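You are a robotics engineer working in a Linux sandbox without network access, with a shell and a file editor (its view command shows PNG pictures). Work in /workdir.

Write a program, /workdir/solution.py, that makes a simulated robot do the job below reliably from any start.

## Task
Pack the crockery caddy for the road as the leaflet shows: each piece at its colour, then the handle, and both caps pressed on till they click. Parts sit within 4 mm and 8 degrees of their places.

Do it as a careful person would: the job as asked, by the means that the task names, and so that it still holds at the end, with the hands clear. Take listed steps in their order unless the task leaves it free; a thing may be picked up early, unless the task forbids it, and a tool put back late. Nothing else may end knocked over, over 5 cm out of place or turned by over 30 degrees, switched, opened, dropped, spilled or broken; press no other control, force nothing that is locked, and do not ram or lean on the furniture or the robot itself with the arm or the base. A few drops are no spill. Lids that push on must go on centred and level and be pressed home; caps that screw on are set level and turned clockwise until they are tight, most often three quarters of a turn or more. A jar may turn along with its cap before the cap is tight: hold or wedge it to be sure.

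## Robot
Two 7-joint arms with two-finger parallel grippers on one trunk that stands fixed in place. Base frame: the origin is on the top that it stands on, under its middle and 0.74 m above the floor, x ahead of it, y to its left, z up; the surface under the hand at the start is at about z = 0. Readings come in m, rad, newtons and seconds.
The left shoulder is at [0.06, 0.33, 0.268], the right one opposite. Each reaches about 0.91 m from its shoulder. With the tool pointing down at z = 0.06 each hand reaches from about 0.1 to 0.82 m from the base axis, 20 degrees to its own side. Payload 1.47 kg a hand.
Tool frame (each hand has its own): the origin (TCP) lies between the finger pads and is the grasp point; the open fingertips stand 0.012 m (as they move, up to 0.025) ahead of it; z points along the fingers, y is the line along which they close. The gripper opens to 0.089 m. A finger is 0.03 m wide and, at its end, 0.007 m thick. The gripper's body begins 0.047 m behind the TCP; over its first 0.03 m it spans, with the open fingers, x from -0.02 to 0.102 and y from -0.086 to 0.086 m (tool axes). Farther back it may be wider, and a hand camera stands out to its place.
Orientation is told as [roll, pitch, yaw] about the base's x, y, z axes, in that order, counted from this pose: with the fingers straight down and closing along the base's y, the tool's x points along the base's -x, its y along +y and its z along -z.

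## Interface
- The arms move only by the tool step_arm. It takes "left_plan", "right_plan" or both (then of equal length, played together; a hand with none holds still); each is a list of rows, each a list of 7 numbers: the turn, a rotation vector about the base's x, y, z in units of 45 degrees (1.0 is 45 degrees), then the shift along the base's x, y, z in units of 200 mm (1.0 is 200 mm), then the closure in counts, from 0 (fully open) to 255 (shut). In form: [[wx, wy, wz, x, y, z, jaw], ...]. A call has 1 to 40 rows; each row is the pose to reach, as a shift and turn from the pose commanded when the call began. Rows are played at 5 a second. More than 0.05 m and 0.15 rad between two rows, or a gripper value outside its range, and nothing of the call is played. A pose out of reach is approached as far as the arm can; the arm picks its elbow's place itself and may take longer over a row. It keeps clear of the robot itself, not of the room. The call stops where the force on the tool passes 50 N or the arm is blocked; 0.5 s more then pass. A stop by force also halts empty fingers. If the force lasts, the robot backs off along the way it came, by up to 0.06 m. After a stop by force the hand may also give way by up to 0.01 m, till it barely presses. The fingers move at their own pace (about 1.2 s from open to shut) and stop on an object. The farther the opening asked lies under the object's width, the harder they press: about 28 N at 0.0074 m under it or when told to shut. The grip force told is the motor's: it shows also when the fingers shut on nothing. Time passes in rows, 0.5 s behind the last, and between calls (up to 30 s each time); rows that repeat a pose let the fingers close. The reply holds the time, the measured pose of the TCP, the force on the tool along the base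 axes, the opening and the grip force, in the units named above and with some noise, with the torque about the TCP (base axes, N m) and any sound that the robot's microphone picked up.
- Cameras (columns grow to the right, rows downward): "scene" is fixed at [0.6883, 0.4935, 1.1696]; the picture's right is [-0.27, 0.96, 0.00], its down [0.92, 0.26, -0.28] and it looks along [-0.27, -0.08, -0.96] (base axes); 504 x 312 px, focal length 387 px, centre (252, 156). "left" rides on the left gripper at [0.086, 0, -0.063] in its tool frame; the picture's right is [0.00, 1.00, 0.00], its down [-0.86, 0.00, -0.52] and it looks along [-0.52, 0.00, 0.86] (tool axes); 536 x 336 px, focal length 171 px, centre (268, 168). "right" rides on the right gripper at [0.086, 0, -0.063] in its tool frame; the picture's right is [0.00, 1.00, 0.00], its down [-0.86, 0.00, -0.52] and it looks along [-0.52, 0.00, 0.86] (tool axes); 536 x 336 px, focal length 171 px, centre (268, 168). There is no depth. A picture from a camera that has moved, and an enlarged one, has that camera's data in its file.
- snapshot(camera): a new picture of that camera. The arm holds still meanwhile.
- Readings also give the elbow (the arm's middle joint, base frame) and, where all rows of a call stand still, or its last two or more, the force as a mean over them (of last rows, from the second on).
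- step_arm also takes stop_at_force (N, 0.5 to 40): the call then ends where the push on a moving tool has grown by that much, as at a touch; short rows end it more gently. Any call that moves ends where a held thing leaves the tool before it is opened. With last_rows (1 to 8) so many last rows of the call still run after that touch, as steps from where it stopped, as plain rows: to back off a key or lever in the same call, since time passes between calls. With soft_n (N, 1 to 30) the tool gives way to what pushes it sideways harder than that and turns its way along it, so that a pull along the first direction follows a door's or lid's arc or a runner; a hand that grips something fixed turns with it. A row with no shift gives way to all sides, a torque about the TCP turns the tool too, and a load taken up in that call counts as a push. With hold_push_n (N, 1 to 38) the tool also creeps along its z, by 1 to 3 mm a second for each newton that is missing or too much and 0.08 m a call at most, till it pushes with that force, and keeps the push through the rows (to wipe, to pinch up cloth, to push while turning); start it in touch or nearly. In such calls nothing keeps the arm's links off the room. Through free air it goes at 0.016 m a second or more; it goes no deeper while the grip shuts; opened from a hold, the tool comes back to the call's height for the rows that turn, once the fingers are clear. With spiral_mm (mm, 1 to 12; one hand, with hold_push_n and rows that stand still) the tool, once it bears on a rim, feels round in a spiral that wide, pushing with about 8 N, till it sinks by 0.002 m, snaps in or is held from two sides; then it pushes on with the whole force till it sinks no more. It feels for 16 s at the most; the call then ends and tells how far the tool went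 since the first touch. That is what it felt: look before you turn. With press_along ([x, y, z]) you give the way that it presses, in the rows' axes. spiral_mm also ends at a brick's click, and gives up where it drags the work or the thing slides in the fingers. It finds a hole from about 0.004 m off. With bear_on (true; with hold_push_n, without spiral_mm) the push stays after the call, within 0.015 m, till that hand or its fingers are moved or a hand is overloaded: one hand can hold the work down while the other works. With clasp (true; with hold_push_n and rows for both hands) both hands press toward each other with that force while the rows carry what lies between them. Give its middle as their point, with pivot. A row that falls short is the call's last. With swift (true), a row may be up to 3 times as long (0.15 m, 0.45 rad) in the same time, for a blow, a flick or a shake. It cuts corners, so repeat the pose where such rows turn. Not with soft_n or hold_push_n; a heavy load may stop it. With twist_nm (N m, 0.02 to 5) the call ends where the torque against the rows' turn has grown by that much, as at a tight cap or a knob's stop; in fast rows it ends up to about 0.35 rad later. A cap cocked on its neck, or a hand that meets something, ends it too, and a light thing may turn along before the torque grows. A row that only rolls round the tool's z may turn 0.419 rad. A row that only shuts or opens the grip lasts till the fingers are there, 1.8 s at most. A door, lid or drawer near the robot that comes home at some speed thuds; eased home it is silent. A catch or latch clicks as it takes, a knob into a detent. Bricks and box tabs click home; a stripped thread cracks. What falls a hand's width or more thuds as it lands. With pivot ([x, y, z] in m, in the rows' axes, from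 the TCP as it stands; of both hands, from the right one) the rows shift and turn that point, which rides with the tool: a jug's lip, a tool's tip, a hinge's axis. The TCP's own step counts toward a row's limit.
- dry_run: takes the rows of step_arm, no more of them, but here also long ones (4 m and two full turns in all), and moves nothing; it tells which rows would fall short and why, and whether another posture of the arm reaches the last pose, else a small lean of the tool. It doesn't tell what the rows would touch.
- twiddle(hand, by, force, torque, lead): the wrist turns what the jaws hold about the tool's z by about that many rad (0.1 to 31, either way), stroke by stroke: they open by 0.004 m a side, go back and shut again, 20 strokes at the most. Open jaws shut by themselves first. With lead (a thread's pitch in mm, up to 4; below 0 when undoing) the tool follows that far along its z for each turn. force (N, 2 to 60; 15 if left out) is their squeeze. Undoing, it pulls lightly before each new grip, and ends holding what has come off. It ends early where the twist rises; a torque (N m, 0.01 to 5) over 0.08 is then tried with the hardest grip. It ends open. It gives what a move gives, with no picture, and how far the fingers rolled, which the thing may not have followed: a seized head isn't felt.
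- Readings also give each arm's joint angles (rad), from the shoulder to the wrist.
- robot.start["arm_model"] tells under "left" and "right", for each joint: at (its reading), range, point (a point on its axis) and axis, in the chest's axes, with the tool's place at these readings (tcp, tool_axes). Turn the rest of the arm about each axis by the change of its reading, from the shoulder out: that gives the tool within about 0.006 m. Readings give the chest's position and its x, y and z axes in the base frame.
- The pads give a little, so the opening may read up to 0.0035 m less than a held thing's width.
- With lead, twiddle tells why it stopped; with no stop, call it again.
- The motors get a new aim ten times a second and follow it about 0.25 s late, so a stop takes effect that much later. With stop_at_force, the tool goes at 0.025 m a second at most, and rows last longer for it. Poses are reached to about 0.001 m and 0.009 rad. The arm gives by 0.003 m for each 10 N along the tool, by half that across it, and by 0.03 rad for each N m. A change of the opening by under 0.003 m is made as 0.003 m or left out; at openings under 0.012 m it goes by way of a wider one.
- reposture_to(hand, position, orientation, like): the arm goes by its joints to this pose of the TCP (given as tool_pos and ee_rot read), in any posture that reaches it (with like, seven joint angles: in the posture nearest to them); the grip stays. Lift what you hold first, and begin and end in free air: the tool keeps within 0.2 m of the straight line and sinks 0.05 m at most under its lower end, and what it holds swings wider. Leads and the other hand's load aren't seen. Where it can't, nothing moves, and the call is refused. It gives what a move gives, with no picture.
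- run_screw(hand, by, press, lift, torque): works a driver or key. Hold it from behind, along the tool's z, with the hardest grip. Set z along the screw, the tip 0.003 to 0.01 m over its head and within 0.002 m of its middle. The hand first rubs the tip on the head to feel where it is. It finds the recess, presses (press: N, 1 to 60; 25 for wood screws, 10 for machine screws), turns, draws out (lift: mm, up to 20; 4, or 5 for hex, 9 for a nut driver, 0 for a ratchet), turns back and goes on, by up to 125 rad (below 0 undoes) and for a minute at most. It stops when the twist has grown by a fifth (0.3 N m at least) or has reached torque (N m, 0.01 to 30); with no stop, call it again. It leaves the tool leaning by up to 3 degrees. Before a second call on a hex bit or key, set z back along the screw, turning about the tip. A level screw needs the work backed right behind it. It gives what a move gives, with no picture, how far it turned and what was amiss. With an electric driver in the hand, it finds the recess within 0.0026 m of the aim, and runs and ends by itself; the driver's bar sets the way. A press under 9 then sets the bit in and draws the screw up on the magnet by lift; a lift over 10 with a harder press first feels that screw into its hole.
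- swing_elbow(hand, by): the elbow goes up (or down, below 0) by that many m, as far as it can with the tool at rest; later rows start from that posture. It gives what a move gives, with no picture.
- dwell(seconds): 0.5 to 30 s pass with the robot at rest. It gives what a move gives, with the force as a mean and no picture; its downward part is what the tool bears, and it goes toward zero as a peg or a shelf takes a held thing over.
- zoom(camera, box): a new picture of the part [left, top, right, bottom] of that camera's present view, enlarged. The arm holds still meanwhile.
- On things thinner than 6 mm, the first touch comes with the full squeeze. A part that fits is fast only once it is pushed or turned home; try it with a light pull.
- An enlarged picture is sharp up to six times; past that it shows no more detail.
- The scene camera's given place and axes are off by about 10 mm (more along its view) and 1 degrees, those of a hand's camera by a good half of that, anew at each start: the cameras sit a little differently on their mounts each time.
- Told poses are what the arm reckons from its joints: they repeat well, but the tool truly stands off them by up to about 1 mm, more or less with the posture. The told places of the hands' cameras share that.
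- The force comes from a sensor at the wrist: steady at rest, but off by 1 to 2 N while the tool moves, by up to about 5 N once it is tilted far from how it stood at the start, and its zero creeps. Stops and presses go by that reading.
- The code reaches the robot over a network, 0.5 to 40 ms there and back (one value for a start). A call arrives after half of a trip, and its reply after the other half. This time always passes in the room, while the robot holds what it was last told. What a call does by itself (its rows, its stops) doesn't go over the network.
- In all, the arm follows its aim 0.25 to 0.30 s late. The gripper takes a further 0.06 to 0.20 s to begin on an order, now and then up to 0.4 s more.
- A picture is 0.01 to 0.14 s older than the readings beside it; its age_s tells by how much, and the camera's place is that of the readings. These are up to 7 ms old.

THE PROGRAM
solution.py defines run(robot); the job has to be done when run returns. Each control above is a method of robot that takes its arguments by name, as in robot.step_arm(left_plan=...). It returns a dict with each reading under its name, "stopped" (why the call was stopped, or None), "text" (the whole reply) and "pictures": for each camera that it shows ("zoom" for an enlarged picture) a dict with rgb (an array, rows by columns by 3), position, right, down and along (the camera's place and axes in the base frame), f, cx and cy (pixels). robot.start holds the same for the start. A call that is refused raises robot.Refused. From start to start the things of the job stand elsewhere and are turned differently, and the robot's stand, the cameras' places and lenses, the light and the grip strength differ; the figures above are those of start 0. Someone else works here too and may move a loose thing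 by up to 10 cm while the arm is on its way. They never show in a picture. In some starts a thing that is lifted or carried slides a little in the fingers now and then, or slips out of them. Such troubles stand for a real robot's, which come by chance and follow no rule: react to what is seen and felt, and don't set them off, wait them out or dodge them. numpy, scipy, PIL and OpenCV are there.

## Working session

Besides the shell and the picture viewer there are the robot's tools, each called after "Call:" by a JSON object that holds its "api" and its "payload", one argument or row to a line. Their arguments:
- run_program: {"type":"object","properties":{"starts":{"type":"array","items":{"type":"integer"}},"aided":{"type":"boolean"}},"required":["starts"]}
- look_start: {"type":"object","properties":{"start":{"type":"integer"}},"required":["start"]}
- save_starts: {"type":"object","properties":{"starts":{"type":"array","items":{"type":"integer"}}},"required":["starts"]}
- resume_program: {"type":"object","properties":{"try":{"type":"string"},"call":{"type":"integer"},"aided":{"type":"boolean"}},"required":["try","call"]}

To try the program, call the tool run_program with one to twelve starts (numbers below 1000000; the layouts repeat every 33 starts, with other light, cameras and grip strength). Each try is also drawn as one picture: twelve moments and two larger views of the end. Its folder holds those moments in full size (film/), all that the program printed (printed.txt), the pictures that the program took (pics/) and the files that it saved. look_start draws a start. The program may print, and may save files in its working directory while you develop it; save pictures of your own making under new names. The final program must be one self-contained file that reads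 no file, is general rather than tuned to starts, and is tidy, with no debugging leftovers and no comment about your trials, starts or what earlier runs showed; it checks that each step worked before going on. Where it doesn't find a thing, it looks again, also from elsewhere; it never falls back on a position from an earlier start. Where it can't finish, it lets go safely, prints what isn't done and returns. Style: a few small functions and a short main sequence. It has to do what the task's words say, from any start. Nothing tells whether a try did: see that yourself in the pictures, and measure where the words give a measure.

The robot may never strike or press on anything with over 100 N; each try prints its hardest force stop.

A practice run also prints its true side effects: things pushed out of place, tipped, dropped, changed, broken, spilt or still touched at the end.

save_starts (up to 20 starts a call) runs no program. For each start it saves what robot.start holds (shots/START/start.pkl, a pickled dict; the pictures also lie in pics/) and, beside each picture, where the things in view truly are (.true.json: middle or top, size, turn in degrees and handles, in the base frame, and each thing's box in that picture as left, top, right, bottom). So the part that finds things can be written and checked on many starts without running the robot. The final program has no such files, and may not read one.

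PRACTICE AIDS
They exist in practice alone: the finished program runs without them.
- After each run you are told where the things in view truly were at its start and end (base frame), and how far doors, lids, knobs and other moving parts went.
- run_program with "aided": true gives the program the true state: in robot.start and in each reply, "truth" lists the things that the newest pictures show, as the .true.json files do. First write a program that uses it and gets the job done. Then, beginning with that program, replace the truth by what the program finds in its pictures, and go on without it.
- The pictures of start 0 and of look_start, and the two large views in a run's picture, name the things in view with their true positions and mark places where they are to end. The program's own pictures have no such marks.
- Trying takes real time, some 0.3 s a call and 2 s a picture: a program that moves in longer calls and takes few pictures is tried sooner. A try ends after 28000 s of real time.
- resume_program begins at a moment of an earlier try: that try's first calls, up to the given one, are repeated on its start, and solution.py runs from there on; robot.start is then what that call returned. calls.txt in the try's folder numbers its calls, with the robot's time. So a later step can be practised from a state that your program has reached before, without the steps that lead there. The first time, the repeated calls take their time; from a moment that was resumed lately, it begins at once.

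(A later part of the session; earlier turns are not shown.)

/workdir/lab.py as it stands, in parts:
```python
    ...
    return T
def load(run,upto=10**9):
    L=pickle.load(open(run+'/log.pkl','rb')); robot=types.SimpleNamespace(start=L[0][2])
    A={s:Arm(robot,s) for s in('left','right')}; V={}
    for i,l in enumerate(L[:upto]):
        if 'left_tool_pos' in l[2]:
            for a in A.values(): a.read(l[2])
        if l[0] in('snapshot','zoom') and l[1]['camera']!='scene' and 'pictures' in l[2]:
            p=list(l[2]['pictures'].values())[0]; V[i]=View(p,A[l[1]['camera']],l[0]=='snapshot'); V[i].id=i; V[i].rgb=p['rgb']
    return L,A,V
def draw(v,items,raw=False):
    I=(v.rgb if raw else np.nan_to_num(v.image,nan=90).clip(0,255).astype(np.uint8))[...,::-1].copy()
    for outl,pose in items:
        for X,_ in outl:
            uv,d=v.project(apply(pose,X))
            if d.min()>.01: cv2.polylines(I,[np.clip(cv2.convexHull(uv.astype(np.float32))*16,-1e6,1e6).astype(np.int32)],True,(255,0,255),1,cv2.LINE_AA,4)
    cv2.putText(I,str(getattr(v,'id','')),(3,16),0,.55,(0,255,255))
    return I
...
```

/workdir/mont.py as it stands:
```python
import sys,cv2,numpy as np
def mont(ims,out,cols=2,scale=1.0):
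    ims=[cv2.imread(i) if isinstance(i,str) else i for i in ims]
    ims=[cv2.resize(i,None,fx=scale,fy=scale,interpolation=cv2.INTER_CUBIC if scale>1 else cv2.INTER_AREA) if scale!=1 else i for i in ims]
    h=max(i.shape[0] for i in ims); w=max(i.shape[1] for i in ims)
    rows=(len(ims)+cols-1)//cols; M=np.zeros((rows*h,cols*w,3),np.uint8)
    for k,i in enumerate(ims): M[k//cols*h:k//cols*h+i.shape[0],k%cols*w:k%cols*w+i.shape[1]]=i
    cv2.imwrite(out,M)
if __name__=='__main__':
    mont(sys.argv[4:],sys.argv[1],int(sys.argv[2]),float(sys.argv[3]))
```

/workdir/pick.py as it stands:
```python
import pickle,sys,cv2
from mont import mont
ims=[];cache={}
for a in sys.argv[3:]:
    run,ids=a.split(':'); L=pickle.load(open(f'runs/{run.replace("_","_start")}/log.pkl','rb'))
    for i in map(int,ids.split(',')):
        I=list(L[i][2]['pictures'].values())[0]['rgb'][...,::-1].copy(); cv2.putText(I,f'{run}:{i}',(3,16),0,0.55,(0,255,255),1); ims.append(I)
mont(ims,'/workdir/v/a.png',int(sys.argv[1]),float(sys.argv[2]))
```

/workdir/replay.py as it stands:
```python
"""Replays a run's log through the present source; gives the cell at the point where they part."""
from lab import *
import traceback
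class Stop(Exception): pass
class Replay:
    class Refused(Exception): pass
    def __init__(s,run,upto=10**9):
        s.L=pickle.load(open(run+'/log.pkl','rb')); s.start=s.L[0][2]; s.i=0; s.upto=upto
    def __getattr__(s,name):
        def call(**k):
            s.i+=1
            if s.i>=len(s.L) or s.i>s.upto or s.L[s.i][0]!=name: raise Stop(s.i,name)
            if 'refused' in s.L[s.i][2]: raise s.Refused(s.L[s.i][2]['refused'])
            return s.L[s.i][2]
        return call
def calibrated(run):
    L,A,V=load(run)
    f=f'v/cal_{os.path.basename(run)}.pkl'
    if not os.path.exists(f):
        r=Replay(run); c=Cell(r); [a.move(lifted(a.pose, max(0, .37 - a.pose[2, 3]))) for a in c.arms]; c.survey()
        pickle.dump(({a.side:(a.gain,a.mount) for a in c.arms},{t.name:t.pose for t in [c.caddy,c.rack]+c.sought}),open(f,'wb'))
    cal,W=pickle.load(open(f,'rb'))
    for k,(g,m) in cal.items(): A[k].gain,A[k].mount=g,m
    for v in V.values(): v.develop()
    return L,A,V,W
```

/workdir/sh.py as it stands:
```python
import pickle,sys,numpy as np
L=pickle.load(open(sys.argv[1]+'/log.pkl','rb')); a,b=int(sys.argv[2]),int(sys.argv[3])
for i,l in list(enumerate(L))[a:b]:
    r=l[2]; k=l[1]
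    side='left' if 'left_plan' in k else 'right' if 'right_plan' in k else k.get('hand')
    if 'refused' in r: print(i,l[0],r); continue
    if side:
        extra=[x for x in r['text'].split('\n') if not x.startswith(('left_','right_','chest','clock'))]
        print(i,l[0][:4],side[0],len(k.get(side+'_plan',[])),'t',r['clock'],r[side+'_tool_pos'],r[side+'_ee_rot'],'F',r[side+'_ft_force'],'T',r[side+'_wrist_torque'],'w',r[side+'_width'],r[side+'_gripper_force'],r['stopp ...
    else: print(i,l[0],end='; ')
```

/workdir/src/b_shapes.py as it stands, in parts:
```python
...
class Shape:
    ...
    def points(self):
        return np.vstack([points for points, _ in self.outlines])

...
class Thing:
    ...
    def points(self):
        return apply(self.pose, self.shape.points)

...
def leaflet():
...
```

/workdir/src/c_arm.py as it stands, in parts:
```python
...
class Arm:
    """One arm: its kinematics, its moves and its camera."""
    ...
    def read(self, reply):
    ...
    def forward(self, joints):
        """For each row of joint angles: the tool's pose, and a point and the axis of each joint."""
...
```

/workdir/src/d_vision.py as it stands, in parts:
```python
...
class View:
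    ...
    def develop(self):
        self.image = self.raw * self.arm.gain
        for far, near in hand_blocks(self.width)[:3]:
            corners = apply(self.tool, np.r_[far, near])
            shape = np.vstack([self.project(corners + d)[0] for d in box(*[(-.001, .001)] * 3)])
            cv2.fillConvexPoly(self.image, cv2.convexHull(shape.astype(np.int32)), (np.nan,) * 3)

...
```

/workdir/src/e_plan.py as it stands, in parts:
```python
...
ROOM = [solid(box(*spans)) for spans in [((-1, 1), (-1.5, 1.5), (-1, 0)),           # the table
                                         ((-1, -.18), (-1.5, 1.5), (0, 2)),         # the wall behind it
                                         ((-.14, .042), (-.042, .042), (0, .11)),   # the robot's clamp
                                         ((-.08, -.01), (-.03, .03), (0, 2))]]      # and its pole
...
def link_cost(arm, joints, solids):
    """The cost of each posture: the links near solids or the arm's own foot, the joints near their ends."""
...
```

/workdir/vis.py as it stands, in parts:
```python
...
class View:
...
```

View /workdir/runs/011_start0/film.png

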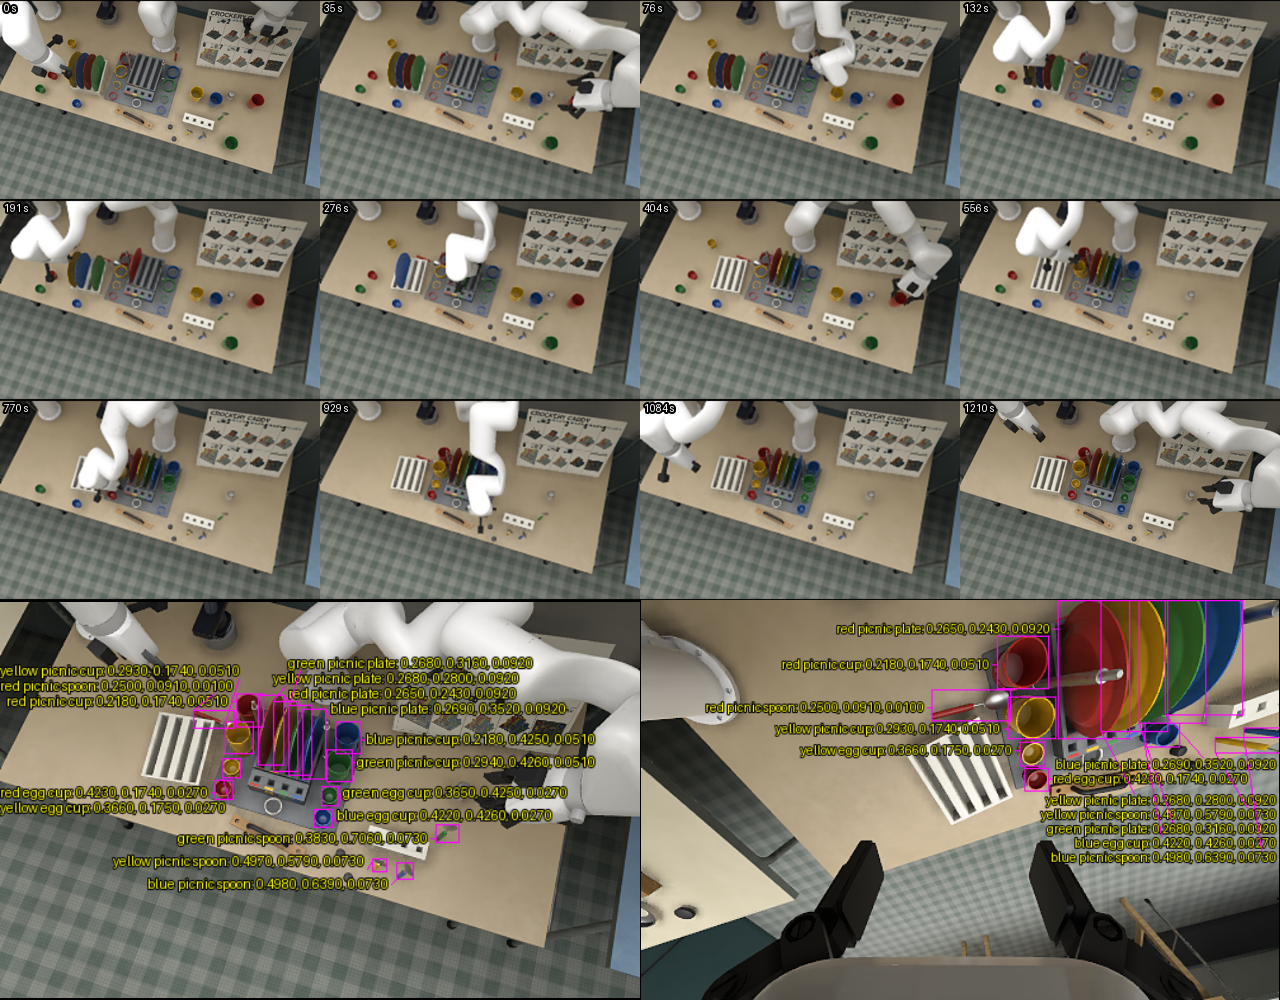

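```bash
cd /workdir && tail -n 75 runs/011_start0/calls.txt | awk '{printf "%s %s %s | ", $1,$2,substr($4,1,5)}'; echo; echo; tail -n 150 runs/011_start3/calls.txt | awk '{printf "%s %s %s | ", $1,$2,substr($4,1,5)}'; echo; python sh.py runs/011_start9 936 952
```

```text
767 1140.3 repos | 768 1142.1 repos | 769 1143.9 repos | 770 1144.1 snaps | 771 1144.4 zoom | 772 1144.6 zoom | 773 1144.9 zoom | 774 1146.8 repos | 775 1148.5 repos | 776 1148.7 snaps | 777 1149.0 zoom | 778 1149.3 zoom | 779 1149.5 zoom | 780 1151.4 repos | 781 1153.0 repos | 782 1153.2 snaps | 783 1153.5 zoom | 784 1153.8 zoom | 785 1154.0 zoom | 786 1156.0 repos | 787 1156.2 snaps | 788 1156.5 zoom | 789 1156.7 zoom | 790 1157.0 zoom | 791 1158.9 repos | 792 1160.8 repos | 793 1161.0 snaps | 794 1161.3 zoom | 795 1161.6 zoom | 796 1161.8 zoom | 797 1164.3 repos | 798 1164.5 snaps | 799 1164.9 zoom | 800 1165.1 zoom | 801 1165.4 zoom | 802 1168.1 repos | 803 1169.8 repos | 804 1170.0 snaps | 805 1170.3 zoom | 806 1170.6 zoom | 807 1170.8 zoom | 808 1179.5 repos | 809 1181.4 repos | 810 1183.8 repos | 811 1185.4 repos | 812 1185.6 snaps | 813 1185.9 zoom | 814 1186.1 zoom | 815 1186.4 zoom | 816 1188.3 repos | 817 1189.9 repos | 818 1191.7 repos | 819 1191.8 snaps | 820 1192.2 zoom | 821 1192.5 zoom | 822 1192.8 zoom | 823 1194.7 repos | 824 1196.4 repos | 825 1196.6 snaps | 826 1196.9 zoom | 827 1197.1 zoom | 828 1197.4 zoom | 829 1200.2 repos | 830 1202.1 repos | 831 1202.3 snaps | 832 1202.5 zoom | 833 1202.8 zoom | 834 1203.0 zoom | 835 1204.9 repos | 836 1206.7 repos | 837 1206.8 snaps | 838 1207.1 zoom | 839 1207.4 zoom | 840 1207.7 zoom | 841 1209.6 repos | 

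763 1214.4 step_ | 764 1214.6 snaps | 765 1214.8 zoom | 766 1216.7 step_ | 767 1218.8 step_ | 768 1236.1 step_ | 769 1237.8 step_ | 770 1239.6 step_ | 771 1240.7 repos | 772 1240.9 snaps | 773 1241.1 zoom | 774 1241.4 zoom | 775 1241.7 snaps | 776 1241.9 zoom | 777 1242.6 snaps | 778 1242.9 zoom | 779 1250.9 step_ | 780 1251.1 snaps | 781 1251.4 zoom | 782 1253.2 step_ | 783 1255.2 step_ | 784 1272.5 step_ | 785 1274.3 step_ | 786 1276.2 step_ | 787 1278.1 repos | 788 1280.0 repos | 789 1280.2 snaps | 790 1280.5 zoom | 791 1280.8 zoom | 792 1281.1 snaps | 793 1281.4 zoom | 794 1281.6 snaps | 795 1281.9 zoom | 796 1283.5 repos | 797 1283.9 snaps | 798 1284.2 zoom | 799 1284.5 zoom | 800 1284.9 snaps | 801 1285.2 zoom | 802 1285.5 snaps | 803 1285.7 zoom | 804 1294.1 step_ | 805 1301.4 step_ | 806 1302.9 step_ | 807 1304.7 step_ | 808 1306.2 step_ | 809 1308.2 repos | 810 1308.4 snaps | 811 1308.7 zoom | 812 1308.9 zoom | 813 1309.3 zoom | 814 1317.5 step_ | 815 1317.8 snaps | 816 1318.0 zoom | 817 1319.9 step_ | 818 1321.7 step_ | 819 1322.8 step_ | 820 1324.5 repos | 821 1326.1 repos | 822 1327.8 repos | 823 1329.4 repos | 824 1329.6 snaps | 825 1329.9 zoom | 826 1330.2 zoom | 827 1330.5 zoom | 828 1332.4 repos | 829 1334.1 repos | 830 1335.8 repos | 831 1336.1 snaps | 832 1336.4 zoom | 833 1336.7 zoom | 834 1337.0 zoom | 835 1339.0 repos | 836 1340.8 repos | 837 1341.2 snaps | 838 1341.7 zoom | 839 1342.0 zoom | 840 1342.3 zoom | 841 1344.4 repos | 842 1346.3 repos | 843 1346.5 snaps | 844 1346.8 zoom | 845 1347.5 zoom | 846 1347.8 zoom | 847 1349.8 repos | 848 1351.6 repos | 849 1351.8 snaps | 850 1352.1 zoom | 851 1352.3 zoom | 852 1352.6 zoom | 853 1354.6 repos | 854 1356.3 repos | 855 1356.6 snaps | 856 1356.9 zoom | 857 1357.3 zoom | 858 1357.6 zoom | 859 1359.7 repos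 | 860 1361.4 repos | 861 1363.3 repos | 862 1365.1 repos | 863 1366.8 repos | 864 1367.4 snaps | 865 1367.7 zoom | 866 1368.2 zoom | 867 1368.5 zoom | 868 1370.4 repos | 869 1372.2 repos | 870 1372.4 snaps | 871 1372.7 zoom | 872 1373.0 zoom | 873 1373.3 zoom | 874 1375.2 repos | 875 1378.2 repos | 876 1378.4 snaps | 877 1378.7 zoom | 878 1379.0 zoom | 879 1379.4 zoom | 880 1382.2 repos | 881 1382.4 snaps | 882 1382.7 zoom | 883 1383.0 zoom | 884 1383.3 zoom | 885 1385.3 repos | 886 1387.1 repos | 887 1387.3 snaps | 888 1387.6 zoom | 889 1387.9 zoom | 890 1388.3 zoom | 891 1390.2 repos | 892 1390.4 snaps | 893 1390.7 zoom | 894 1391.0 zoom | 895 1391.3 zoom | 896 1394.1 repos | 897 1395.9 repos | 898 1396.1 snaps | 899 1396.5 zoom | 900 1396.8 zoom | 901 1397.1 zoom | 902 1404.5 repos | 903 1406.3 repos | 904 1408.1 repos | 905 1409.7 repos | 906 1409.9 snaps | 907 1410.2 zoom | 908 1410.5 zoom | 909 1410.8 zoom | 910 1412.6 repos | 911 1414.3 repos | 912 1416.0 repos | 
936 step l 2 t 1380.5 [0.506, 0.3277, 0.0542] [0.002, -0.672, -1.82] F [0.1, -2.7, -0.4] T [0.28, 0.02, -0.06] w 0.0355 0.0  left joints allow a turn about the tool's z of: [4.887, -2.443] [2.2s]
937 step l 3 t 1382.4 [0.506, 0.3277, 0.0542] [0.002, -0.672, -1.82] F [0.0, -2.8, -0.2] T [0.25, 0.03, -0.06] w 0.0121 24.6  left joints allow a turn about the tool's z of: [4.887, -2.443] [2.1s]
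938 snapshot; 939 zoom; 940 step l 5 t 1384.8 [0.506, 0.3282, 0.0845] [0.002, -0.672, -1.819] F [-0.1, -2.6, -1.1] T [0.26, 0.01, -0.05] w 0.0121 24.7  left joints allow a turn about the tool's z of: [3.84, -2.443] [2.5s]
941 step l 6 t 1386.7 [0.5055, 0.3283, 0.2845] [0.005, -0.675, -1.819] F [0.0, -2.7, -1.3] T [0.25, 0.03, -0.05] w 0.0121 25.1  left joints allow a turn about the tool's z of: [4.014, -2.094] [2.6s]
942 repo l 0 t 1388.8 [0.3763, 0.2188, 0.4056] [-0.023, -0.515, -2.613] F [-0.2, -0.9, -0.3] T [0.15, -0.04, -0.04] w 0.0121 25.1  [2.9s]
943 repo l 0 t 1390.4 [0.2459, 0.2453, 0.5012] [-0.093, -0.485, 3.058] F [-0.3, 0.0, 0.5] T [-0.02, -0.11, 0.0] w 0.0121 24.8  [2.2s]
944 repo l 0 t 1392.0 [0.2297, 0.3135, 0.4166] [-0.089, -0.578, 2.438] F [-0.6, 0.9, 0.9] T [-0.19, -0.15, 0.01] w 0.0121 25.2  [2.3s]
945 repo l 0 t 1393.4 [0.2432, 0.318, 0.3654] [-0.061, -0.632, 2.12] F [-0.4, 0.6, 0.8] T [-0.2, -0.11, -0.01] w 0.0121 24.7 stopped (left hand): the arm was blocked (upper arm on something outside); the commanded pose is now the measured one the left upper arm leant on something, up to 38 N hardest press of base, trunk or arm so far: 32 N stops so far: 1 stopped (left hand): the arm was blocked (upper arm on something outside); the commanded pose is now the measured one [1.8s]
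946 repo l 0 t 1395.3 [0.2415, 0.2621, 0.3842] [-0.11, -0.494, 2.893] F [-0.4, 0.3, 0.9] T [-0.09, -0.14, 0.01] w 0.0121 24.7  hardest press of base, trunk or arm so far: 32 N stops so far: 1 [2.8s]
947 repo l 0 t 1397.0 [0.3524, 0.2295, 0.3502] [-0.049, -0.496, -2.648] F [-0.1, -0.8, -0.4] T [0.13, -0.03, -0.06] w 0.0121 25.1  hardest press of base, trunk or arm so far: 32 N stops so far: 1 [2.2s]
948 repo l 0 t 1399.5 [0.5062, 0.3267, 0.2839] [0.004, -0.675, -1.822] F [0.0, -3.1, -1.1] T [0.31, 0.02, -0.06] w 0.0121 25.2  hardest press of base, trunk or arm so far: 32 N stops so far: 1 [3.2s]
949 snapshot; 950 zoom; 951 zoom; 
```

```bash
cd /workdir && cat > t.py <<'E'
from lab import *
L=pickle.load(open('runs/011_start9/log.pkl','rb')); robot=types.SimpleNamespace(start=L[0][2]); a=Arm(robot,'left')
for i in (942,943,944,945,979,1014,1101):
    r=L[i][2]; a.read(r); like=np.array(L[i][1]['like'])
    print(i,'like',like.round(2),'got',a.joints.round(2), r['left_elbow'])
    for q in (like,a.joints):
        T,P,A=a.forward(q[None]); print('   ',P[0,[0,2,3,4]].round(3).tolist(), link_cost(a,q[None],ROOM))
print(a.points, a.axes, a.zero, a.limits)
print(L[0][2]['chest position'],L[0][2]['chest axes'])
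E
python t.py; head -130 runs/011_start0/calls.txt | tail -46 | awk '{printf "%s %s %s | ", $1,$2,substr($4,1,5)}'
```

```text
942 like [ 0.36 -0.12 -0.23  1.68  0.29  2.    0.72] got [ 0.33 -0.12 -0.2   1.67  0.29  2.    0.72] [0.078, 0.3352, 0.5648]
    [[0.06, 0.33, 0.268], [0.026, 0.343, 0.559], [0.078, 0.336, 0.565], [0.416, 0.294, 0.648]] [0.0022]
    [[0.06, 0.33, 0.268], [0.026, 0.342, 0.559], [0.078, 0.335, 0.565], [0.416, 0.294, 0.65]] [0.0022]
943 like [ 0.99 -0.36 -0.43  1.54  0.01  2.41  0.52] got [ 0.94 -0.35 -0.4   1.53  0.02  2.41  0.5 ] [0.043, 0.387, 0.5599]
    [[0.06, 0.33, 0.268], [0.003, 0.418, 0.542], [0.046, 0.392, 0.559], [0.305, 0.256, 0.752]] [0.0296]
    [[0.06, 0.33, 0.268], [-0.0, 0.412, 0.543], [0.043, 0.387, 0.56], [0.304, 0.254, 0.753]] [0.0304]
944 like [ 1.58 -0.8  -0.62  1.96 -0.33  2.42  0.33] got [ 1.5  -0.76 -0.58  1.97 -0.33  2.4   0.26] [0.0771, 0.502, 0.5099]
    [[0.06, 0.33, 0.268], [0.063, 0.54, 0.473], [0.093, 0.509, 0.503], [0.289, 0.266, 0.664]] [0.0357]
    [[0.06, 0.33, 0.268], [0.046, 0.532, 0.48], [0.077, 0.502, 0.51], [0.284, 0.264, 0.664]] [0.0316]
945 like [ 2.18 -1.23 -0.8   2.39 -0.67  2.44  0.14] got [ 1.74 -0.92 -0.67  2.15 -0.48  2.4   0.17] [0.1281, 0.529, 0.4779]
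    [[0.06, 0.33, 0.268], [0.217, 0.557, 0.366], [0.241, 0.526, 0.401], [0.267, 0.198, 0.524]] [0.0758]
    [[0.06, 0.33, 0.268], [0.1, 0.56, 0.446], [0.128, 0.529, 0.478], [0.286, 0.244, 0.609]] [0.0488]
979 like [ 2.17 -1.22 -0.8   2.4  -0.68  2.43  0.13] got [ 1.68 -0.91 -0.64  2.21 -0.45  2.33  0.19] [0.1131, 0.5311, 0.4811]
    [[0.06, 0.33, 0.268], [0.216, 0.557, 0.369], [0.24, 0.525, 0.403], [0.265, 0.196, 0.523]] [0.075]
    [[0.06, 0.33, 0.268], [0.085, 0.56, 0.448], [0.113, 0.531, 0.481], [0.276, 0.243, 0.598]] [0.0626]
1014 like [ 2.18 -1.23 -0.8   2.39 -0.67  2.45  0.14] got [ 1.85 -0.98 -0.7   2.22 -0.53  2.4   0.14] [0.154, 0.5329, 0.464]
    [[0.06, 0.33, 0.268], [0.219, 0.556, 0.365], [0.243, 0.524, 0.4], [0.266, 0.197, 0.524]] [0.0782]
    [[0.06, 0.33, 0.268], [0.127, 0.564, 0.431], [0.154, 0.533, 0.464], [0.282, 0.229, 0.585]] [0.067]
1101 like [ 1.95 -1.38 -0.8   2.42 -0.65  1.95  1.23] got [ 1.51 -1.03 -0.55  2.36 -0.42  1.82  0.56] [0.073, 0.5602, 0.4569]
    [[0.06, 0.33, 0.268], [0.166, 0.598, 0.324], [0.198, 0.577, 0.36], [0.3, 0.279, 0.515]] [0.0506]
    [[0.06, 0.33, 0.268], [0.045, 0.581, 0.418], [0.073, 0.56, 0.457], [0.245, 0.279, 0.578]] [0.0319]
[[ 0.06    0.3301  0.268 ]
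 [ 0.06    0.3301  0.268 ]
 [-0.0151  0.2448  0.5381]
 [ 0.0251  0.2722  0.5579]
 [ 0.3084  0.478   0.5845]
 [ 0.3084  0.478   0.5845]
 [ 0.3691  0.5239  0.4875]] [[ 0.      0.     -1.    ]
 [-0.7507  0.6606  0.    ]
 [ 0.2562  0.2911 -0.9218]
 [-0.5908  0.8019  0.0891]
 [-0.7888 -0.5973  0.1454]
 [-0.6037  0.7972 -0.0003]
 [-0.0007 -0.0001  1.    ]] [-0.8491 -0.3983  0.2318  2.1059  0.0904  1.4242  2.4955] [[-3.0543  3.0543]
 [-2.0246  2.0595]
 [-3.0543  3.0543]
 [-0.0524  3.1591]
 [-3.0543  3.0543]
 [-1.6581  3.1067]
 [-3.0543  3.0543]]
[0.0, 0.0001, 0.268] [[1.0, 0.0004, 0.0], [-0.0004, 1.0, 0.0], [0.0, 0.0, 1.0]]
85 56.1 zoom | 86 57.7 repos | 87 59.7 repos | 88 60.1 snaps | 89 60.6 zoom | 90 61.1 zoom | 91 61.6 zoom | 92 70.3 step_ | 93 70.7 snaps | 94 71.2 zoom | 95 73.3 step_ | 96 76.1 step_ | 97 78.6 step_ | 98 78.9 snaps | 99 79.4 zoom | 100 81.6 step_ | 101 83.7 step_ | 102 87.7 repos | 103 89.8 repos | 104 92.7 repos | 105 93.0 snaps | 106 93.5 zoom | 107 93.9 zoom | 108 94.4 snaps | 109 95.0 zoom | 110 95.4 snaps | 111 95.9 zoom | 112 102.8 step_ | 113 103.8 step_ | 114 105.4 step_ | 115 107.0 step_ | 116 120.7 repos | 117 122.4 repos | 118 122.6 snaps | 119 122.9 zoom | 120 123.2 zoom | 121 123.5 zoom | 122 132.3 step_ | 123 132.6 snaps | 124 132.9 zoom | 125 134.8 step_ | 126 137.5 step_ | 127 139.6 step_ | 128 139.9 snaps | 129 140.2 zoom | 130 142.1 step_ | 
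```

View /workdir/runs/011_start9/film.png

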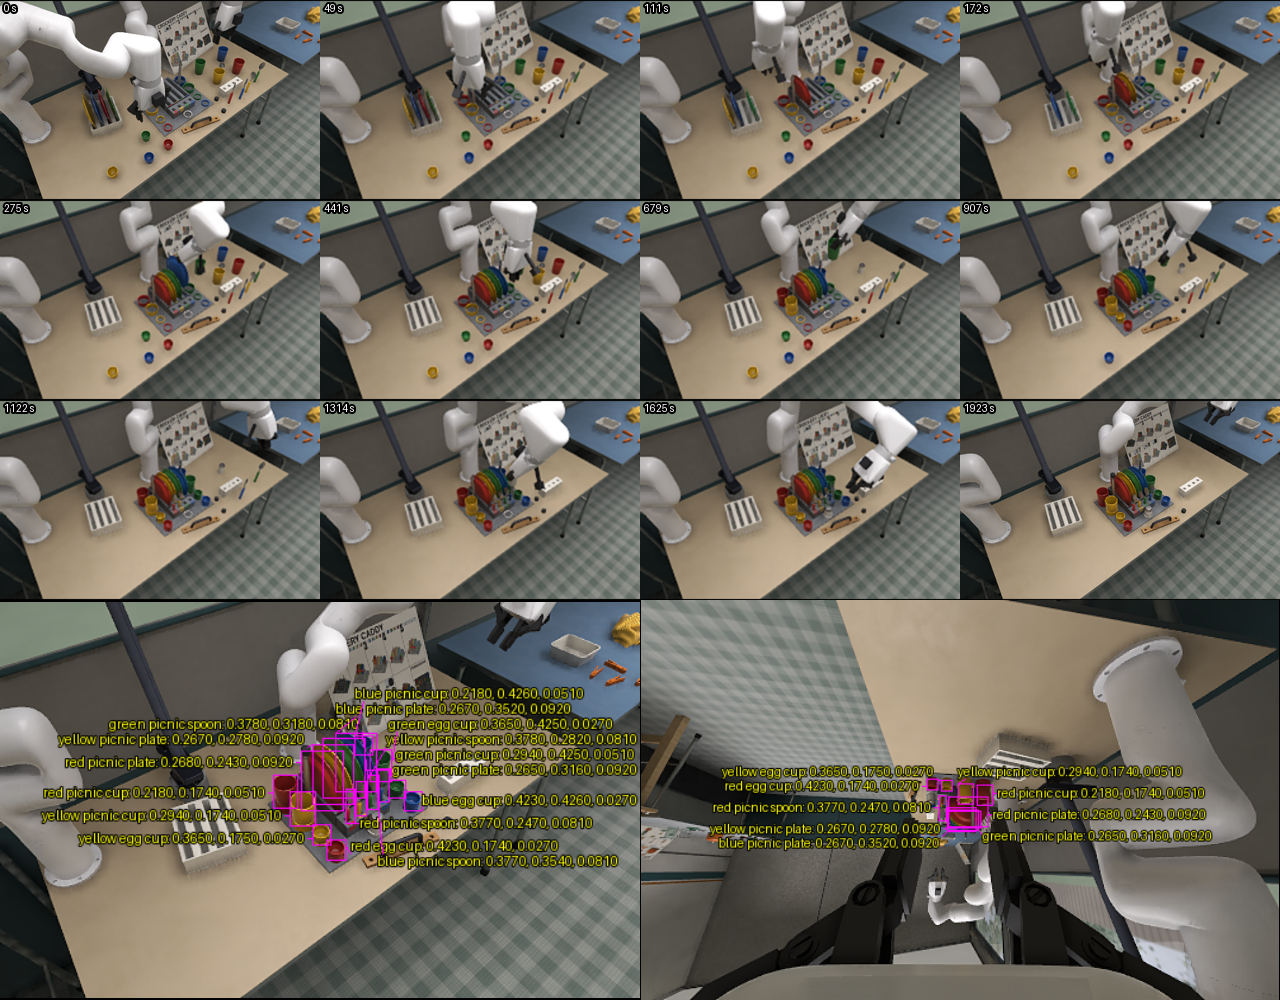

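```bash
cd /workdir && cat > t.py <<'E'
from replay import *
L,A,V,W=calibrated('runs/011_start9'); a=A['left']
lf=Thing('l',leaflet(),pose=W['leaflet']); print(lf.points.round(3))
for i in (944,945,979,1014,1049,1101):
    a.read(L[i][2]); T,P,Ax=a.forward(a.joints[None]); sh,up=P[0,0],P[0,2]
    for c in lf.points[1::2]:
        u=(up-sh)/norm(up-sh); d=c-sh
        print(i,'corner along',(d@u).round(3),'along j2 axis',(d@Ax[0,1]).round(3),'third',(d@np.cross(u,Ax[0,1])).round(3), end=' | ')
    print(Ax[0,1], L[i][2]['stopped'])
E
python t.py; ls runs/011_start9/film
```

```text
00_0s.png
01_49s.png
02_111s.png
03_172s.png
04_275s.png
05_441s.png
06_679s.png
07_907s.png
08_1122s.png
09_1314s.png
10_1625s.png
11_1923s.pngbash: 26845 Killed                     python t.py
```

```bash
cd /workdir && cat > pp.py <<'E'
import sys,cv2,glob
from mont import mont
ims=[]
for a in sys.argv[3:]:
    run,ids=a.split(':')
    for i in ids.split(','):
        f=sorted(glob.glob(f'runs/{run.replace("_","_start")}/pics/{int(i):03d}_*.png'))[0]
        I=cv2.imread(f); cv2.putText(I,f'{run}:{i}',(3,16),0,0.55,(0,255,255),1); ims.append(I)
mont(ims,'/workdir/v/a.png',int(sys.argv[1]),float(sys.argv[2]))
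E
ls runs/011_start0/pics | grep png | sed -n 50,75p | tr '\n' ' '; python pp.py 3 0.8 011_0:93,98,99,105,106,109,118,119,120
```

```text
087_zoom.png 088_zoom.png 091_left.png 092_zoom.png 093_zoom.png 094_zoom.png 098_left.png 099_zoom.png 100_zoom.png 101_zoom.png 104_left.png 105_zoom.png 110_left.png 111_zoom.png 119_left.png 121_zoom.png 122_zoom.png 123_right.png 124_zoom.png 125_right.png 126_zoom.png 135_left.png 136_zoom.png 137_zoom.png 138_zoom.png 141_left.png Traceback (most recent call last):
  File "/workdir/pp.py", line 7, in <module>
    f=sorted(glob.glob(f'runs/{run.replace("_","_start")}/pics/{int(i):03d}_*.png'))[0]
      ~~~~~~~~~~~~~~~~~~~~~~~~~~~~~~~~~~~~~~~~~~~~~~~~~~~~~~~~~~~~~~~~~~~~~~~~~~~~~~^^^
IndexError: list index out of range
```

```bash
cd /workdir && cat > t.py <<'E'
import pickle,glob,cv2,numpy as np,sys,os
for s in (4,5,6,7,9,10,11):
    run=f'runs/011_start{s}'
    L=pickle.load(open(run+'/log.pkl','rb'))
    files=sorted(glob.glob(run+'/pics/*.png'),key=lambda f:int(os.path.basename(f).split('_')[0]))[3:]
    shots=[l for l in L[1:] if l[2].get('pictures')]
    print(s,len(files),len(shots),set(l[0] for l in shots),[abs(cv2.imread(files[k])[...,::-1].astype(int)-list(shots[k][2]['pictures'].values())[0]['rgb']).max() for k in (0,200,len(shots)-1)])
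    with open(run+'/log2.pkl','wb') as f:
        for l in L:
            r=dict(l[2])
            if r.get('pictures'): r['pictures']={c:{k:v for k,v in p.items() if k!='rgb'} for c,p in r['pictures'].items()}
            pickle.dump((l[0],l[1],r,l[3]),f)
    del L,shots
E
python t.py; ls -la runs/011_start9/
```

```text
4 543 543 {'zoom', 'snapshot'} [np.int64(0), np.int64(0), np.int64(0)]
5 550 550 {'zoom', 'snapshot'} [np.int64(0), np.int64(0), np.int64(0)]
6 682 682 {'zoom', 'snapshot'} [np.int64(0), np.int64(0), np.int64(0)]
7 489 489 {'zoom', 'snapshot'} [np.int64(0), np.int64(0), np.int64(0)]
9 662 662 {'zoom', 'snapshot'} [np.int64(0), np.int64(0), np.int64(0)]
10 525 525 {'zoom', 'snapshot'} [np.int64(0), np.int64(0), np.int64(0)]
11 636 636 {'zoom', 'snapshot'} [np.int64(0), np.int64(0), np.int64(0)]
total 360800
drwxr-xr-x  4 agent agent      4096 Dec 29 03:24 .
drwxr-xr-x 39 agent agent      4096 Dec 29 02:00 ..
-rw-r--r--  1 agent agent     24598 Jan  1  1970 calls.txt
drwxr-xr-x  2 agent agent      4096 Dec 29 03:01 film
-rw-r--r--  1 agent agent   1654431 Jan  1  1970 film.png
-rw-r--r--  1 agent agent 363548872 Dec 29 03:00 log.pkl
-rw-r--r--  1 agent agent   4073679 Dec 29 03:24 log2.pkl
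-rw-r--r--  1 agent agent     12392 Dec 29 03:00 notes.txt
drwxr-xr-x  2 agent agent     40960 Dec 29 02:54 pics
-rw-r--r--  1 agent agent        66 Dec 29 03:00 printed.txt
-rw-r--r--  1 agent agent     61539 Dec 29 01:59 solution.py
```

```bash
cd /workdir && for s in 4 5 6 7 9 10 11; do mv runs/011_start$s/log2.pkl runs/011_start$s/log.pkl; done
cat > src/dev.py <<'E'


# ================================================================ practice logging
import pickle as _pickle, time as _time, traceback as _tb, resource as _res
_N = [0, _time.time()]
def _log(name, k, r):
    r = dict(r)
    if r.get('pictures'): r['pictures'] = {c: {a: b for a, b in p.items() if a != 'rgb'} for c, p in r['pictures'].items()}
    with open('log.pkl', 'ab') as f: _pickle.dump((name, k, r, _time.time()), f)
    _N[0] += 1
def note(*a):
    def f(x):
        if isinstance(x, np.ndarray): return '[' + ' '.join('%.1f' % v if abs(x).max() > .99 else '%.3f' % v for v in x.ravel()) + ']'
        return '%.3f' % x if isinstance(x, (float, np.floating)) else str(x)
    with open('notes.txt', 'a') as o: o.write('%4d ' % (_N[0] - 1) + ' '.join(map(f, a)) + '\n')
class _Spy:
    def __init__(s, robot):
        s._r = robot; s.start = robot.start; s.Refused = robot.Refused
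        _log('start', {}, robot.start)
    def __getattr__(s, name):
        f = getattr(s._r, name)
        def call(**k):
            try:
                r = f(**k)
            except s._r.Refused as e:
                _log(name, k, {'refused': str(e)}); print('REFUSED', _N[0] - 1, name, str(e)[:200]); raise
            _log(name, k, r)
            if 'leant' in r['text']: print('LEANT', _N[0] - 1)
            return r
        return call
_run = run
def run(robot):
    try:
        _run(_Spy(robot))
    except Exception:
        print(_tb.format_exc()[-330:])
    finally:
        print('real s', round(_time.time() - _N[1]), 'cpu s', round(_time.process_time()), 'MB', _res.getrusage(_res.RUSAGE_SELF).ru_maxrss // 1024)
E
cat > logs.py <<'E'
import pickle,glob,os,cv2
class Pic(dict):
    def __missing__(s,k):
        if k!='rgb': raise KeyError(k)
        return cv2.imread(s['file'])[...,::-1].copy()
def rundir(run): return run if run.startswith('runs') else 'runs/'+run.replace('_','_start')
def read_log(run):
    run=rundir(run); L=[]
    with open(run+'/log.pkl','rb') as f:
        while True:
            try: L.append(pickle.load(f))
            except Exception: break
    files=sorted(glob.glob(run+'/pics/*.png'),key=lambda f:int(os.path.basename(f).split('_')[0]))
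    files=[f for f in files if not os.path.basename(f).startswith('000')]
    for l,f in zip([l for l in L[1:] if l[2].get('pictures')],files):
        l[2]['pictures']={c:Pic(p,file=f) for c,p in l[2]['pictures'].items()}
    return L
E
python - <<'E'
import re
s=open('/workdir/lab.py').read()
a=s.index('def load('); b=s.index('def draw(')
s=s[:a]+'''from logs import *
class Views(dict):
    def __init__(s,L,A): s.L,s.A=L,A
    def __missing__(s,i):
        l=s.L[i]; a=s.A[l[1]['camera']]; a.read(readings(s.L,i)); p=list(l[2]['pictures'].values())[0]
        v=View(p,a,l[0]=='snapshot'); v.id=i; v.rgb=p['rgb']; return v
def readings(L,i):
    while 'left_ee_rot' not in L[i][2]: i-=1
    return L[i][2]
def load(run):
    L=read_log(run); robot=types.SimpleNamespace(start=L[0][2])
    A={s:Arm(robot,s) for s in('left','right')}
    return L,A,Views(L,A)
'''+s[b:]
open('/workdir/lab.py','w').write(s)
s=open('/workdir/replay.py').read()
s=s.replace("pickle.load(open(run+'/log.pkl','rb'))","read_log(run)").replace("    for v in V.values(): v.develop()\n","").replace("    L,A,V=load(run)\n","    run=rundir(run); L,A,V=load(run)\n")
open('/workdir/replay.py','w').write(s)
for f in ('holds.py','plates.py'):
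    s=open('/workdir/'+f).read().replace("pickle.load(open(run+'/log.pkl','rb'))","read_log(run)"); open('/workdir/'+f,'w').write(s)
s=open('/workdir/sh.py').read().replace("L=pickle.load(open(sys.argv[1]+'/log.pkl','rb'))","from logs import *\nL=read_log(sys.argv[1])"); open('/workdir/sh.py','w').write(s)
s=open('/workdir/pick.py').read().replace("""L=pickle.load(open(f'runs/{run.replace("_","_start")}/log.pkl','rb'))""","L=read_log(run)").replace("from mont","from logs import *\nfrom mont"); open('/workdir/pick.py','w').write(s)
E
cat > t.py <<'E'
from replay import *
L,A,V,W=calibrated('runs/011_start9'); a=A['left']
lf=Thing('l',leaflet(),pose=W['leaflet']); print(lf.points.round(3))
for i in (944,945,979,1014,1049,1101):
    a.read(L[i][2]); T,P,Ax=a.forward(a.joints[None]); sh,up=P[0,0],P[0,2]
    for c in lf.points[1::2]:
        u=(up-sh)/norm(up-sh); d=c-sh
        print(i,'corner along',(d@u).round(3),'along j2 axis',(d@Ax[0,1]).round(3),'third',(d@np.cross(u,Ax[0,1])).round(3), end=' | ')
    print(Ax[0,1])
E
python t.py | tail -12; python pp.py 3 0.8 011_0:104,105,110,111,119,121,126,135,137
```

```text
[[ 0.147  0.447  0.   ]
 [-0.015  0.416  0.286]
 [ 0.067  0.865  0.   ]
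 [-0.095  0.834  0.286]]
944 corner along 0.076 along j2 axis -0.069 third 0.054 | 944 corner along 0.367 along j2 axis -0.119 third 0.36 | [0.9976 0.0698 0.    ]
945 corner along 0.068 along j2 axis -0.089 third 0.029 | 945 corner along 0.384 along j2 axis -0.24 third 0.27 | [ 0.9849 -0.1733  0.    ]
979 corner along 0.072 along j2 axis -0.084 third 0.034 | 979 corner along 0.394 along j2 axis -0.207 third 0.283 | [ 0.9944 -0.106   0.    ]
1014 corner along 0.062 along j2 axis -0.096 third 0.02 | 1014 corner along 0.377 along j2 axis -0.288 third 0.231 | [ 0.9613 -0.2755  0.    ]
1049 corner along 0.071 along j2 axis -0.085 third 0.032 | 1049 corner along 0.393 along j2 axis -0.217 third 0.278 | [ 0.9922 -0.1248  0.    ]
1101 corner along 0.087 along j2 axis -0.07 third 0.031 | 1101 corner along 0.449 along j2 axis -0.124 third 0.247 | [0.9981 0.0608 0.    ]
```

View /workdir/v/a.png

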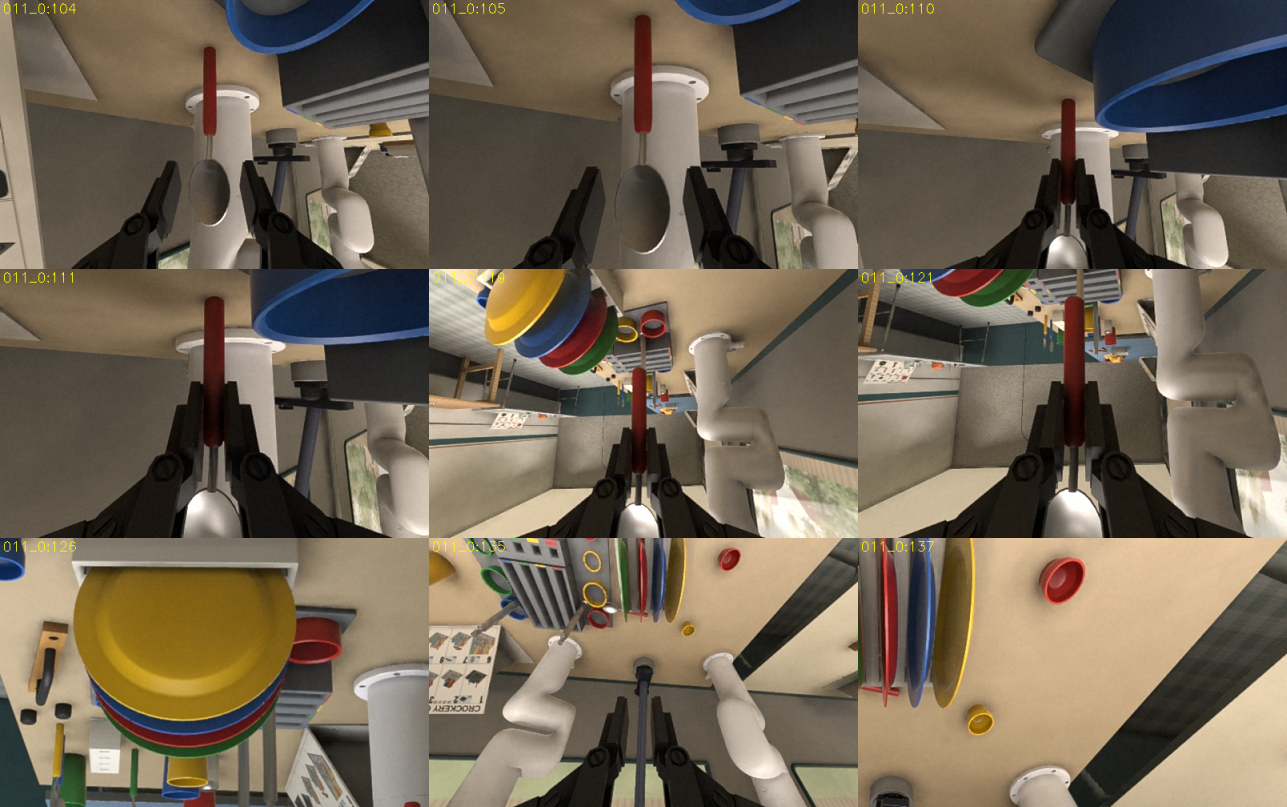

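```bash
cd /workdir && python sh.py runs/011_start7 896 914 | cut -c1-330; echo; python sh.py runs/011_start4 980 992 | cut -c1-260; python - <<'E'
from logs import *
import re,collections
for s in (4,5,6,7,9,10,11):
    L=read_log(f'011_{s}')
    for i,l in enumerate(L):
        r=l[2]
        if r.get('stopped') and 'stop_at_force' in l[1]:
            side='left' if 'left_plan' in l[1] else 'right'
            F=r[side+'_ft_force']; F0=[x for x in L[i-6:i] if 'left_ft_force' in x[2]][-1][2][side+'_ft_force']
            if len(l[1][side+'_plan'])<=8 and l[1]['stop_at_force']>5: print(s,i,l[1]['stop_at_force'],r['stopped'][:150])
E
```

```text
896 step l 12 t 1397.3 [0.2576, 0.3384, 0.2331] [0.002, 0.169, 1.571] F [-0.6, 0.2, 0.7] T [-0.01, -0.04, 0.02] w 0.0229 28.2 stopped in row 7 (left hand): the force on the tool changed by as much as was asked; the commanded pose now lies on the row's line, as far along as the tool got left joints allow a turn about the tool's z
897 step l 3 t 1402.9 [0.2575, 0.3387, 0.2248] [-0.011, 0.175, 1.569] F [-0.2, 0.3, 1.1] T [-0.03, 0.0, 0.01] w 0.0229 28.1 stopped in row 3 (left hand): it sank and bears again, or is held from two sides; the commanded pose is now the measured one left joints allow a turn about the tool's z of: [2.618, -2.793] the left tool wen
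898 step l 3 t 1404.4 [0.2576, 0.3387, 0.2248] [-0.011, 0.174, 1.567] F [0.1, 0.4, 0.2] T [-0.06, 0.01, 0.0] w 0.03 0.2  left joints allow a turn about the tool's z of: [2.618, -2.793] [2.3s]
899 step l 5 t 1406.2 [0.2576, 0.3388, 0.2551] [-0.012, 0.174, 1.567] F [0.0, 0.2, 0.1] T [-0.02, -0.02, 0.0] w 0.03 0.1  left joints allow a turn about the tool's z of: [2.793, -5.236] [1.7s]
900 step l 2 t 1407.3 [0.2577, 0.3386, 0.2567] [-0.012, 0.174, 1.567] F [0.1, 0.6, 0.1] T [-0.08, -0.01, 0.0] w 0.03 0.0  left joints allow a turn about the tool's z of: [2.793, -5.236] [1.2s]
901 repo l 0 t 1411.4 [0.3186, 0.3773, 0.3706] [0.216, 0.248, 2.258] F [-0.4, 0.3, 0.4] T [-0.01, -0.07, 0.04] w 0.03 0.0  [5.9s]
902 repo l 0 t 1413.2 [0.3656, 0.4829, 0.4317] [0.445, 0.052, 2.983] F [-0.1, 0.5, -0.1] T [-0.07, -0.06, 0.03] w 0.03 0.1  [1.8s]
903 repo l 0 t 1414.9 [0.3804, 0.6128, 0.425] [0.433, -0.328, -2.588] F [-0.3, 0.6, 0.1] T [-0.04, -0.08, 0.04] w 0.03 0.1  [1.9s]
904 repo l 0 t 1416.7 [0.3598, 0.7204, 0.3601] [0.0, -0.6, -1.7] F [-0.6, 0.8, 0.8] T [-0.01, -0.12, 0.08] w 0.03 0.0  [1.8s]
905 step r 3 t 1418.0 [0.3996, -0.4599, 0.35] [0.004, -0.702, 1.696] F [-0.2, 0.0, 0.2] T [0.02, -0.03, -0.02] w 0.0 21.1  right joints allow a turn about the tool's z of: [2.269, -3.84] [1.4s]
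906 repo r 0 t 1420.2 [0.5553, -0.0975, 0.3198] [0.19, -0.237, 1.873] F [-0.2, -0.5, 0.1] T [0.07, -0.03, -0.02] w 0.0 20.8  [3.1s]
907 repo r 0 t 1422.6 [0.2522, 0.3431, 0.2768] [-0.002, -0.166, 2.096] F [-0.4, 0.0, 0.1] T [0.01, -0.06, -0.01] w 0.0 20.7  [2.3s]
908 step r 2 t 1423.5 [0.2521, 0.3432, 0.2749] [-0.001, -0.169, 2.096] F [-0.7, -0.3, 0.1] T [0.04, -0.1, -0.01] w 0.0 21.5  right hand out of reach, approached as far as the arm can: row 1 (row 1: the arm would meet the other arm; short by 0.029 m and 0.0 rad) right joints allow a turn about the tool's z of: [0.0, -0.175] [1.0s
909 step r 22 t 1424.8 [0.2521, 0.3433, 0.2737] [-0.001, -0.169, 2.096] F [-0.5, -0.3, 0.1] T [0.05, -0.08, -0.01] w 0.0 21.3  right hand out of reach, approached as far as the arm can: row 3 (row 3: the arm would meet the other arm; short by 0.005 m and 0.0 rad) right joints allow a turn about the tool's z of: [0.0, -0.175] [1.
910 step r 8 t 1426.6 [0.2515, 0.344, 0.2759] [-0.006, -0.173, 2.099] F [-1.1, -0.7, 1.0] T [0.07, -0.16, -0.03] w 0.0 21.3  right hand out of reach, approached as far as the arm can: row 1 (row 1: the arm would meet the robot's body; short by 0.0 m and 0.0 rad) right joints allow a turn about the tool's z of: [0.0, -0.175] [1.7
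911 step r 8 t 1429.0 [0.2525, 0.3428, 0.2393] [-0.012, -0.171, 2.1] F [-2.4, -5.0, 17.8] T [-0.27, -0.11, -0.03] w 0.0 22.2  right joints allow a turn about the tool's z of: [0.349, 0.0] heard: snap [3.9s]
912 step r 4 t 1430.1 [0.2526, 0.3428, 0.2395] [-0.007, -0.171, 2.098] F [-1.2, -1.4, 6.7] T [-0.08, -0.11, -0.01] w 0.0 22.1  right hand out of reach, approached as far as the arm can: row 2 (row 2: the arm would meet the other arm; short by 0.011 m and 0.0 rad) right joints allow a turn about the tool's z of: [0.349, 0.0] [3.6
913 repo r 0 t 1432.1 [0.5427, 0.0353, 0.2768] [0.194, -0.352, 1.8] F [-0.3, -0.2, 0.0] T [0.02, -0.05, -0.01] w 0.0 21.0  [3.8s]

980 step l 3 t 1572.3 [0.2283, 0.3776, 0.2411] [-0.002, -0.169, -2.437] F [1.1, 0.2, -1.2] T [-0.04, 0.17, 0.01] w 0.0228 27.6  left joints allow a turn about the tool's z of: [5.061, -3.491] [2.8s]
981 step l 11 t 1574.3 [0.2283, 0.3776, 0.2342] [-0.002, -0.169, -2.437] F [0.8, -0.2, -0.8] T [-0.01, 0.15, 0.01] w 0.0228 27.7 stopped in row 6 (left hand): the force on the tool changed by as much as was asked; the commanded pose now lies on the row's line,
982 step l 3 t 1578.6 [0.2285, 0.3779, 0.2252] [-0.002, -0.183, -2.438] F [-0.6, -0.1, 1.8] T [-0.02, 0.07, 0.01] w 0.0228 27.9 stopped in row 3 (left hand): it sank and bears again, or is held from two sides; the commanded pose is now the measured one left jo
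983 step l 3 t 1580.1 [0.2286, 0.3779, 0.2239] [-0.002, -0.183, -2.438] F [0.6, 0.0, -1.0] T [-0.02, 0.1, 0.01] w 0.0297 0.1  left joints allow a turn about the tool's z of: [4.887, -1.222] [2.3s]
984 step l 5 t 1581.9 [0.2289, 0.3779, 0.2546] [-0.002, -0.183, -2.438] F [0.8, 0.1, -1.2] T [-0.02, 0.13, 0.01] w 0.0297 0.1  left joints allow a turn about the tool's z of: [5.061, -3.665] [1.6s]
985 step l 2 t 1583.1 [0.2286, 0.378, 0.2566] [-0.002, -0.183, -2.438] F [0.6, 0.0, -1.3] T [-0.01, 0.09, 0.0] w 0.0297 0.0  left joints allow a turn about the tool's z of: [5.061, -3.491] [1.0s]
986 repo l 0 t 1585.3 [0.3149, 0.4417, 0.3914] [0.164, -0.314, -2.323] F [0.5, -0.3, -1.0] T [-0.02, 0.08, -0.02] w 0.0297 0.0  [2.5s]
987 repo l 0 t 1587.1 [0.3614, 0.5881, 0.4302] [0.196, -0.475, -2.07] F [1.2, -0.6, -1.0] T [-0.01, 0.15, -0.07] w 0.0297 0.1  [1.5s]
988 repo l 0 t 1588.8 [0.3604, 0.7205, 0.3603] [0.003, -0.6, -1.703] F [0.7, -0.4, -0.8] T [-0.02, 0.08, -0.04] w 0.0297 0.0  [1.5s]
989 step r 3 t 1591.0 [0.3994, -0.4599, 0.3498] [-0.002, -0.702, 1.702] F [0.2, 0.5, 1.2] T [-0.15, 0.05, -0.05] w 0.0 20.3  right joints allow a turn about the tool's z of: [2.269, -3.84] [1.7s]
990 repo r 0 t 1593.0 [0.5586, -0.0788, 0.3531] [0.138, -0.29, 1.831] F [0.9, 1.2, 0.8] T [-0.16, 0.12, 0.02] w 0.0 20.8  [1.9s]
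991 reposture_to {'refused': 'it found no way there; nothing moved'}
```

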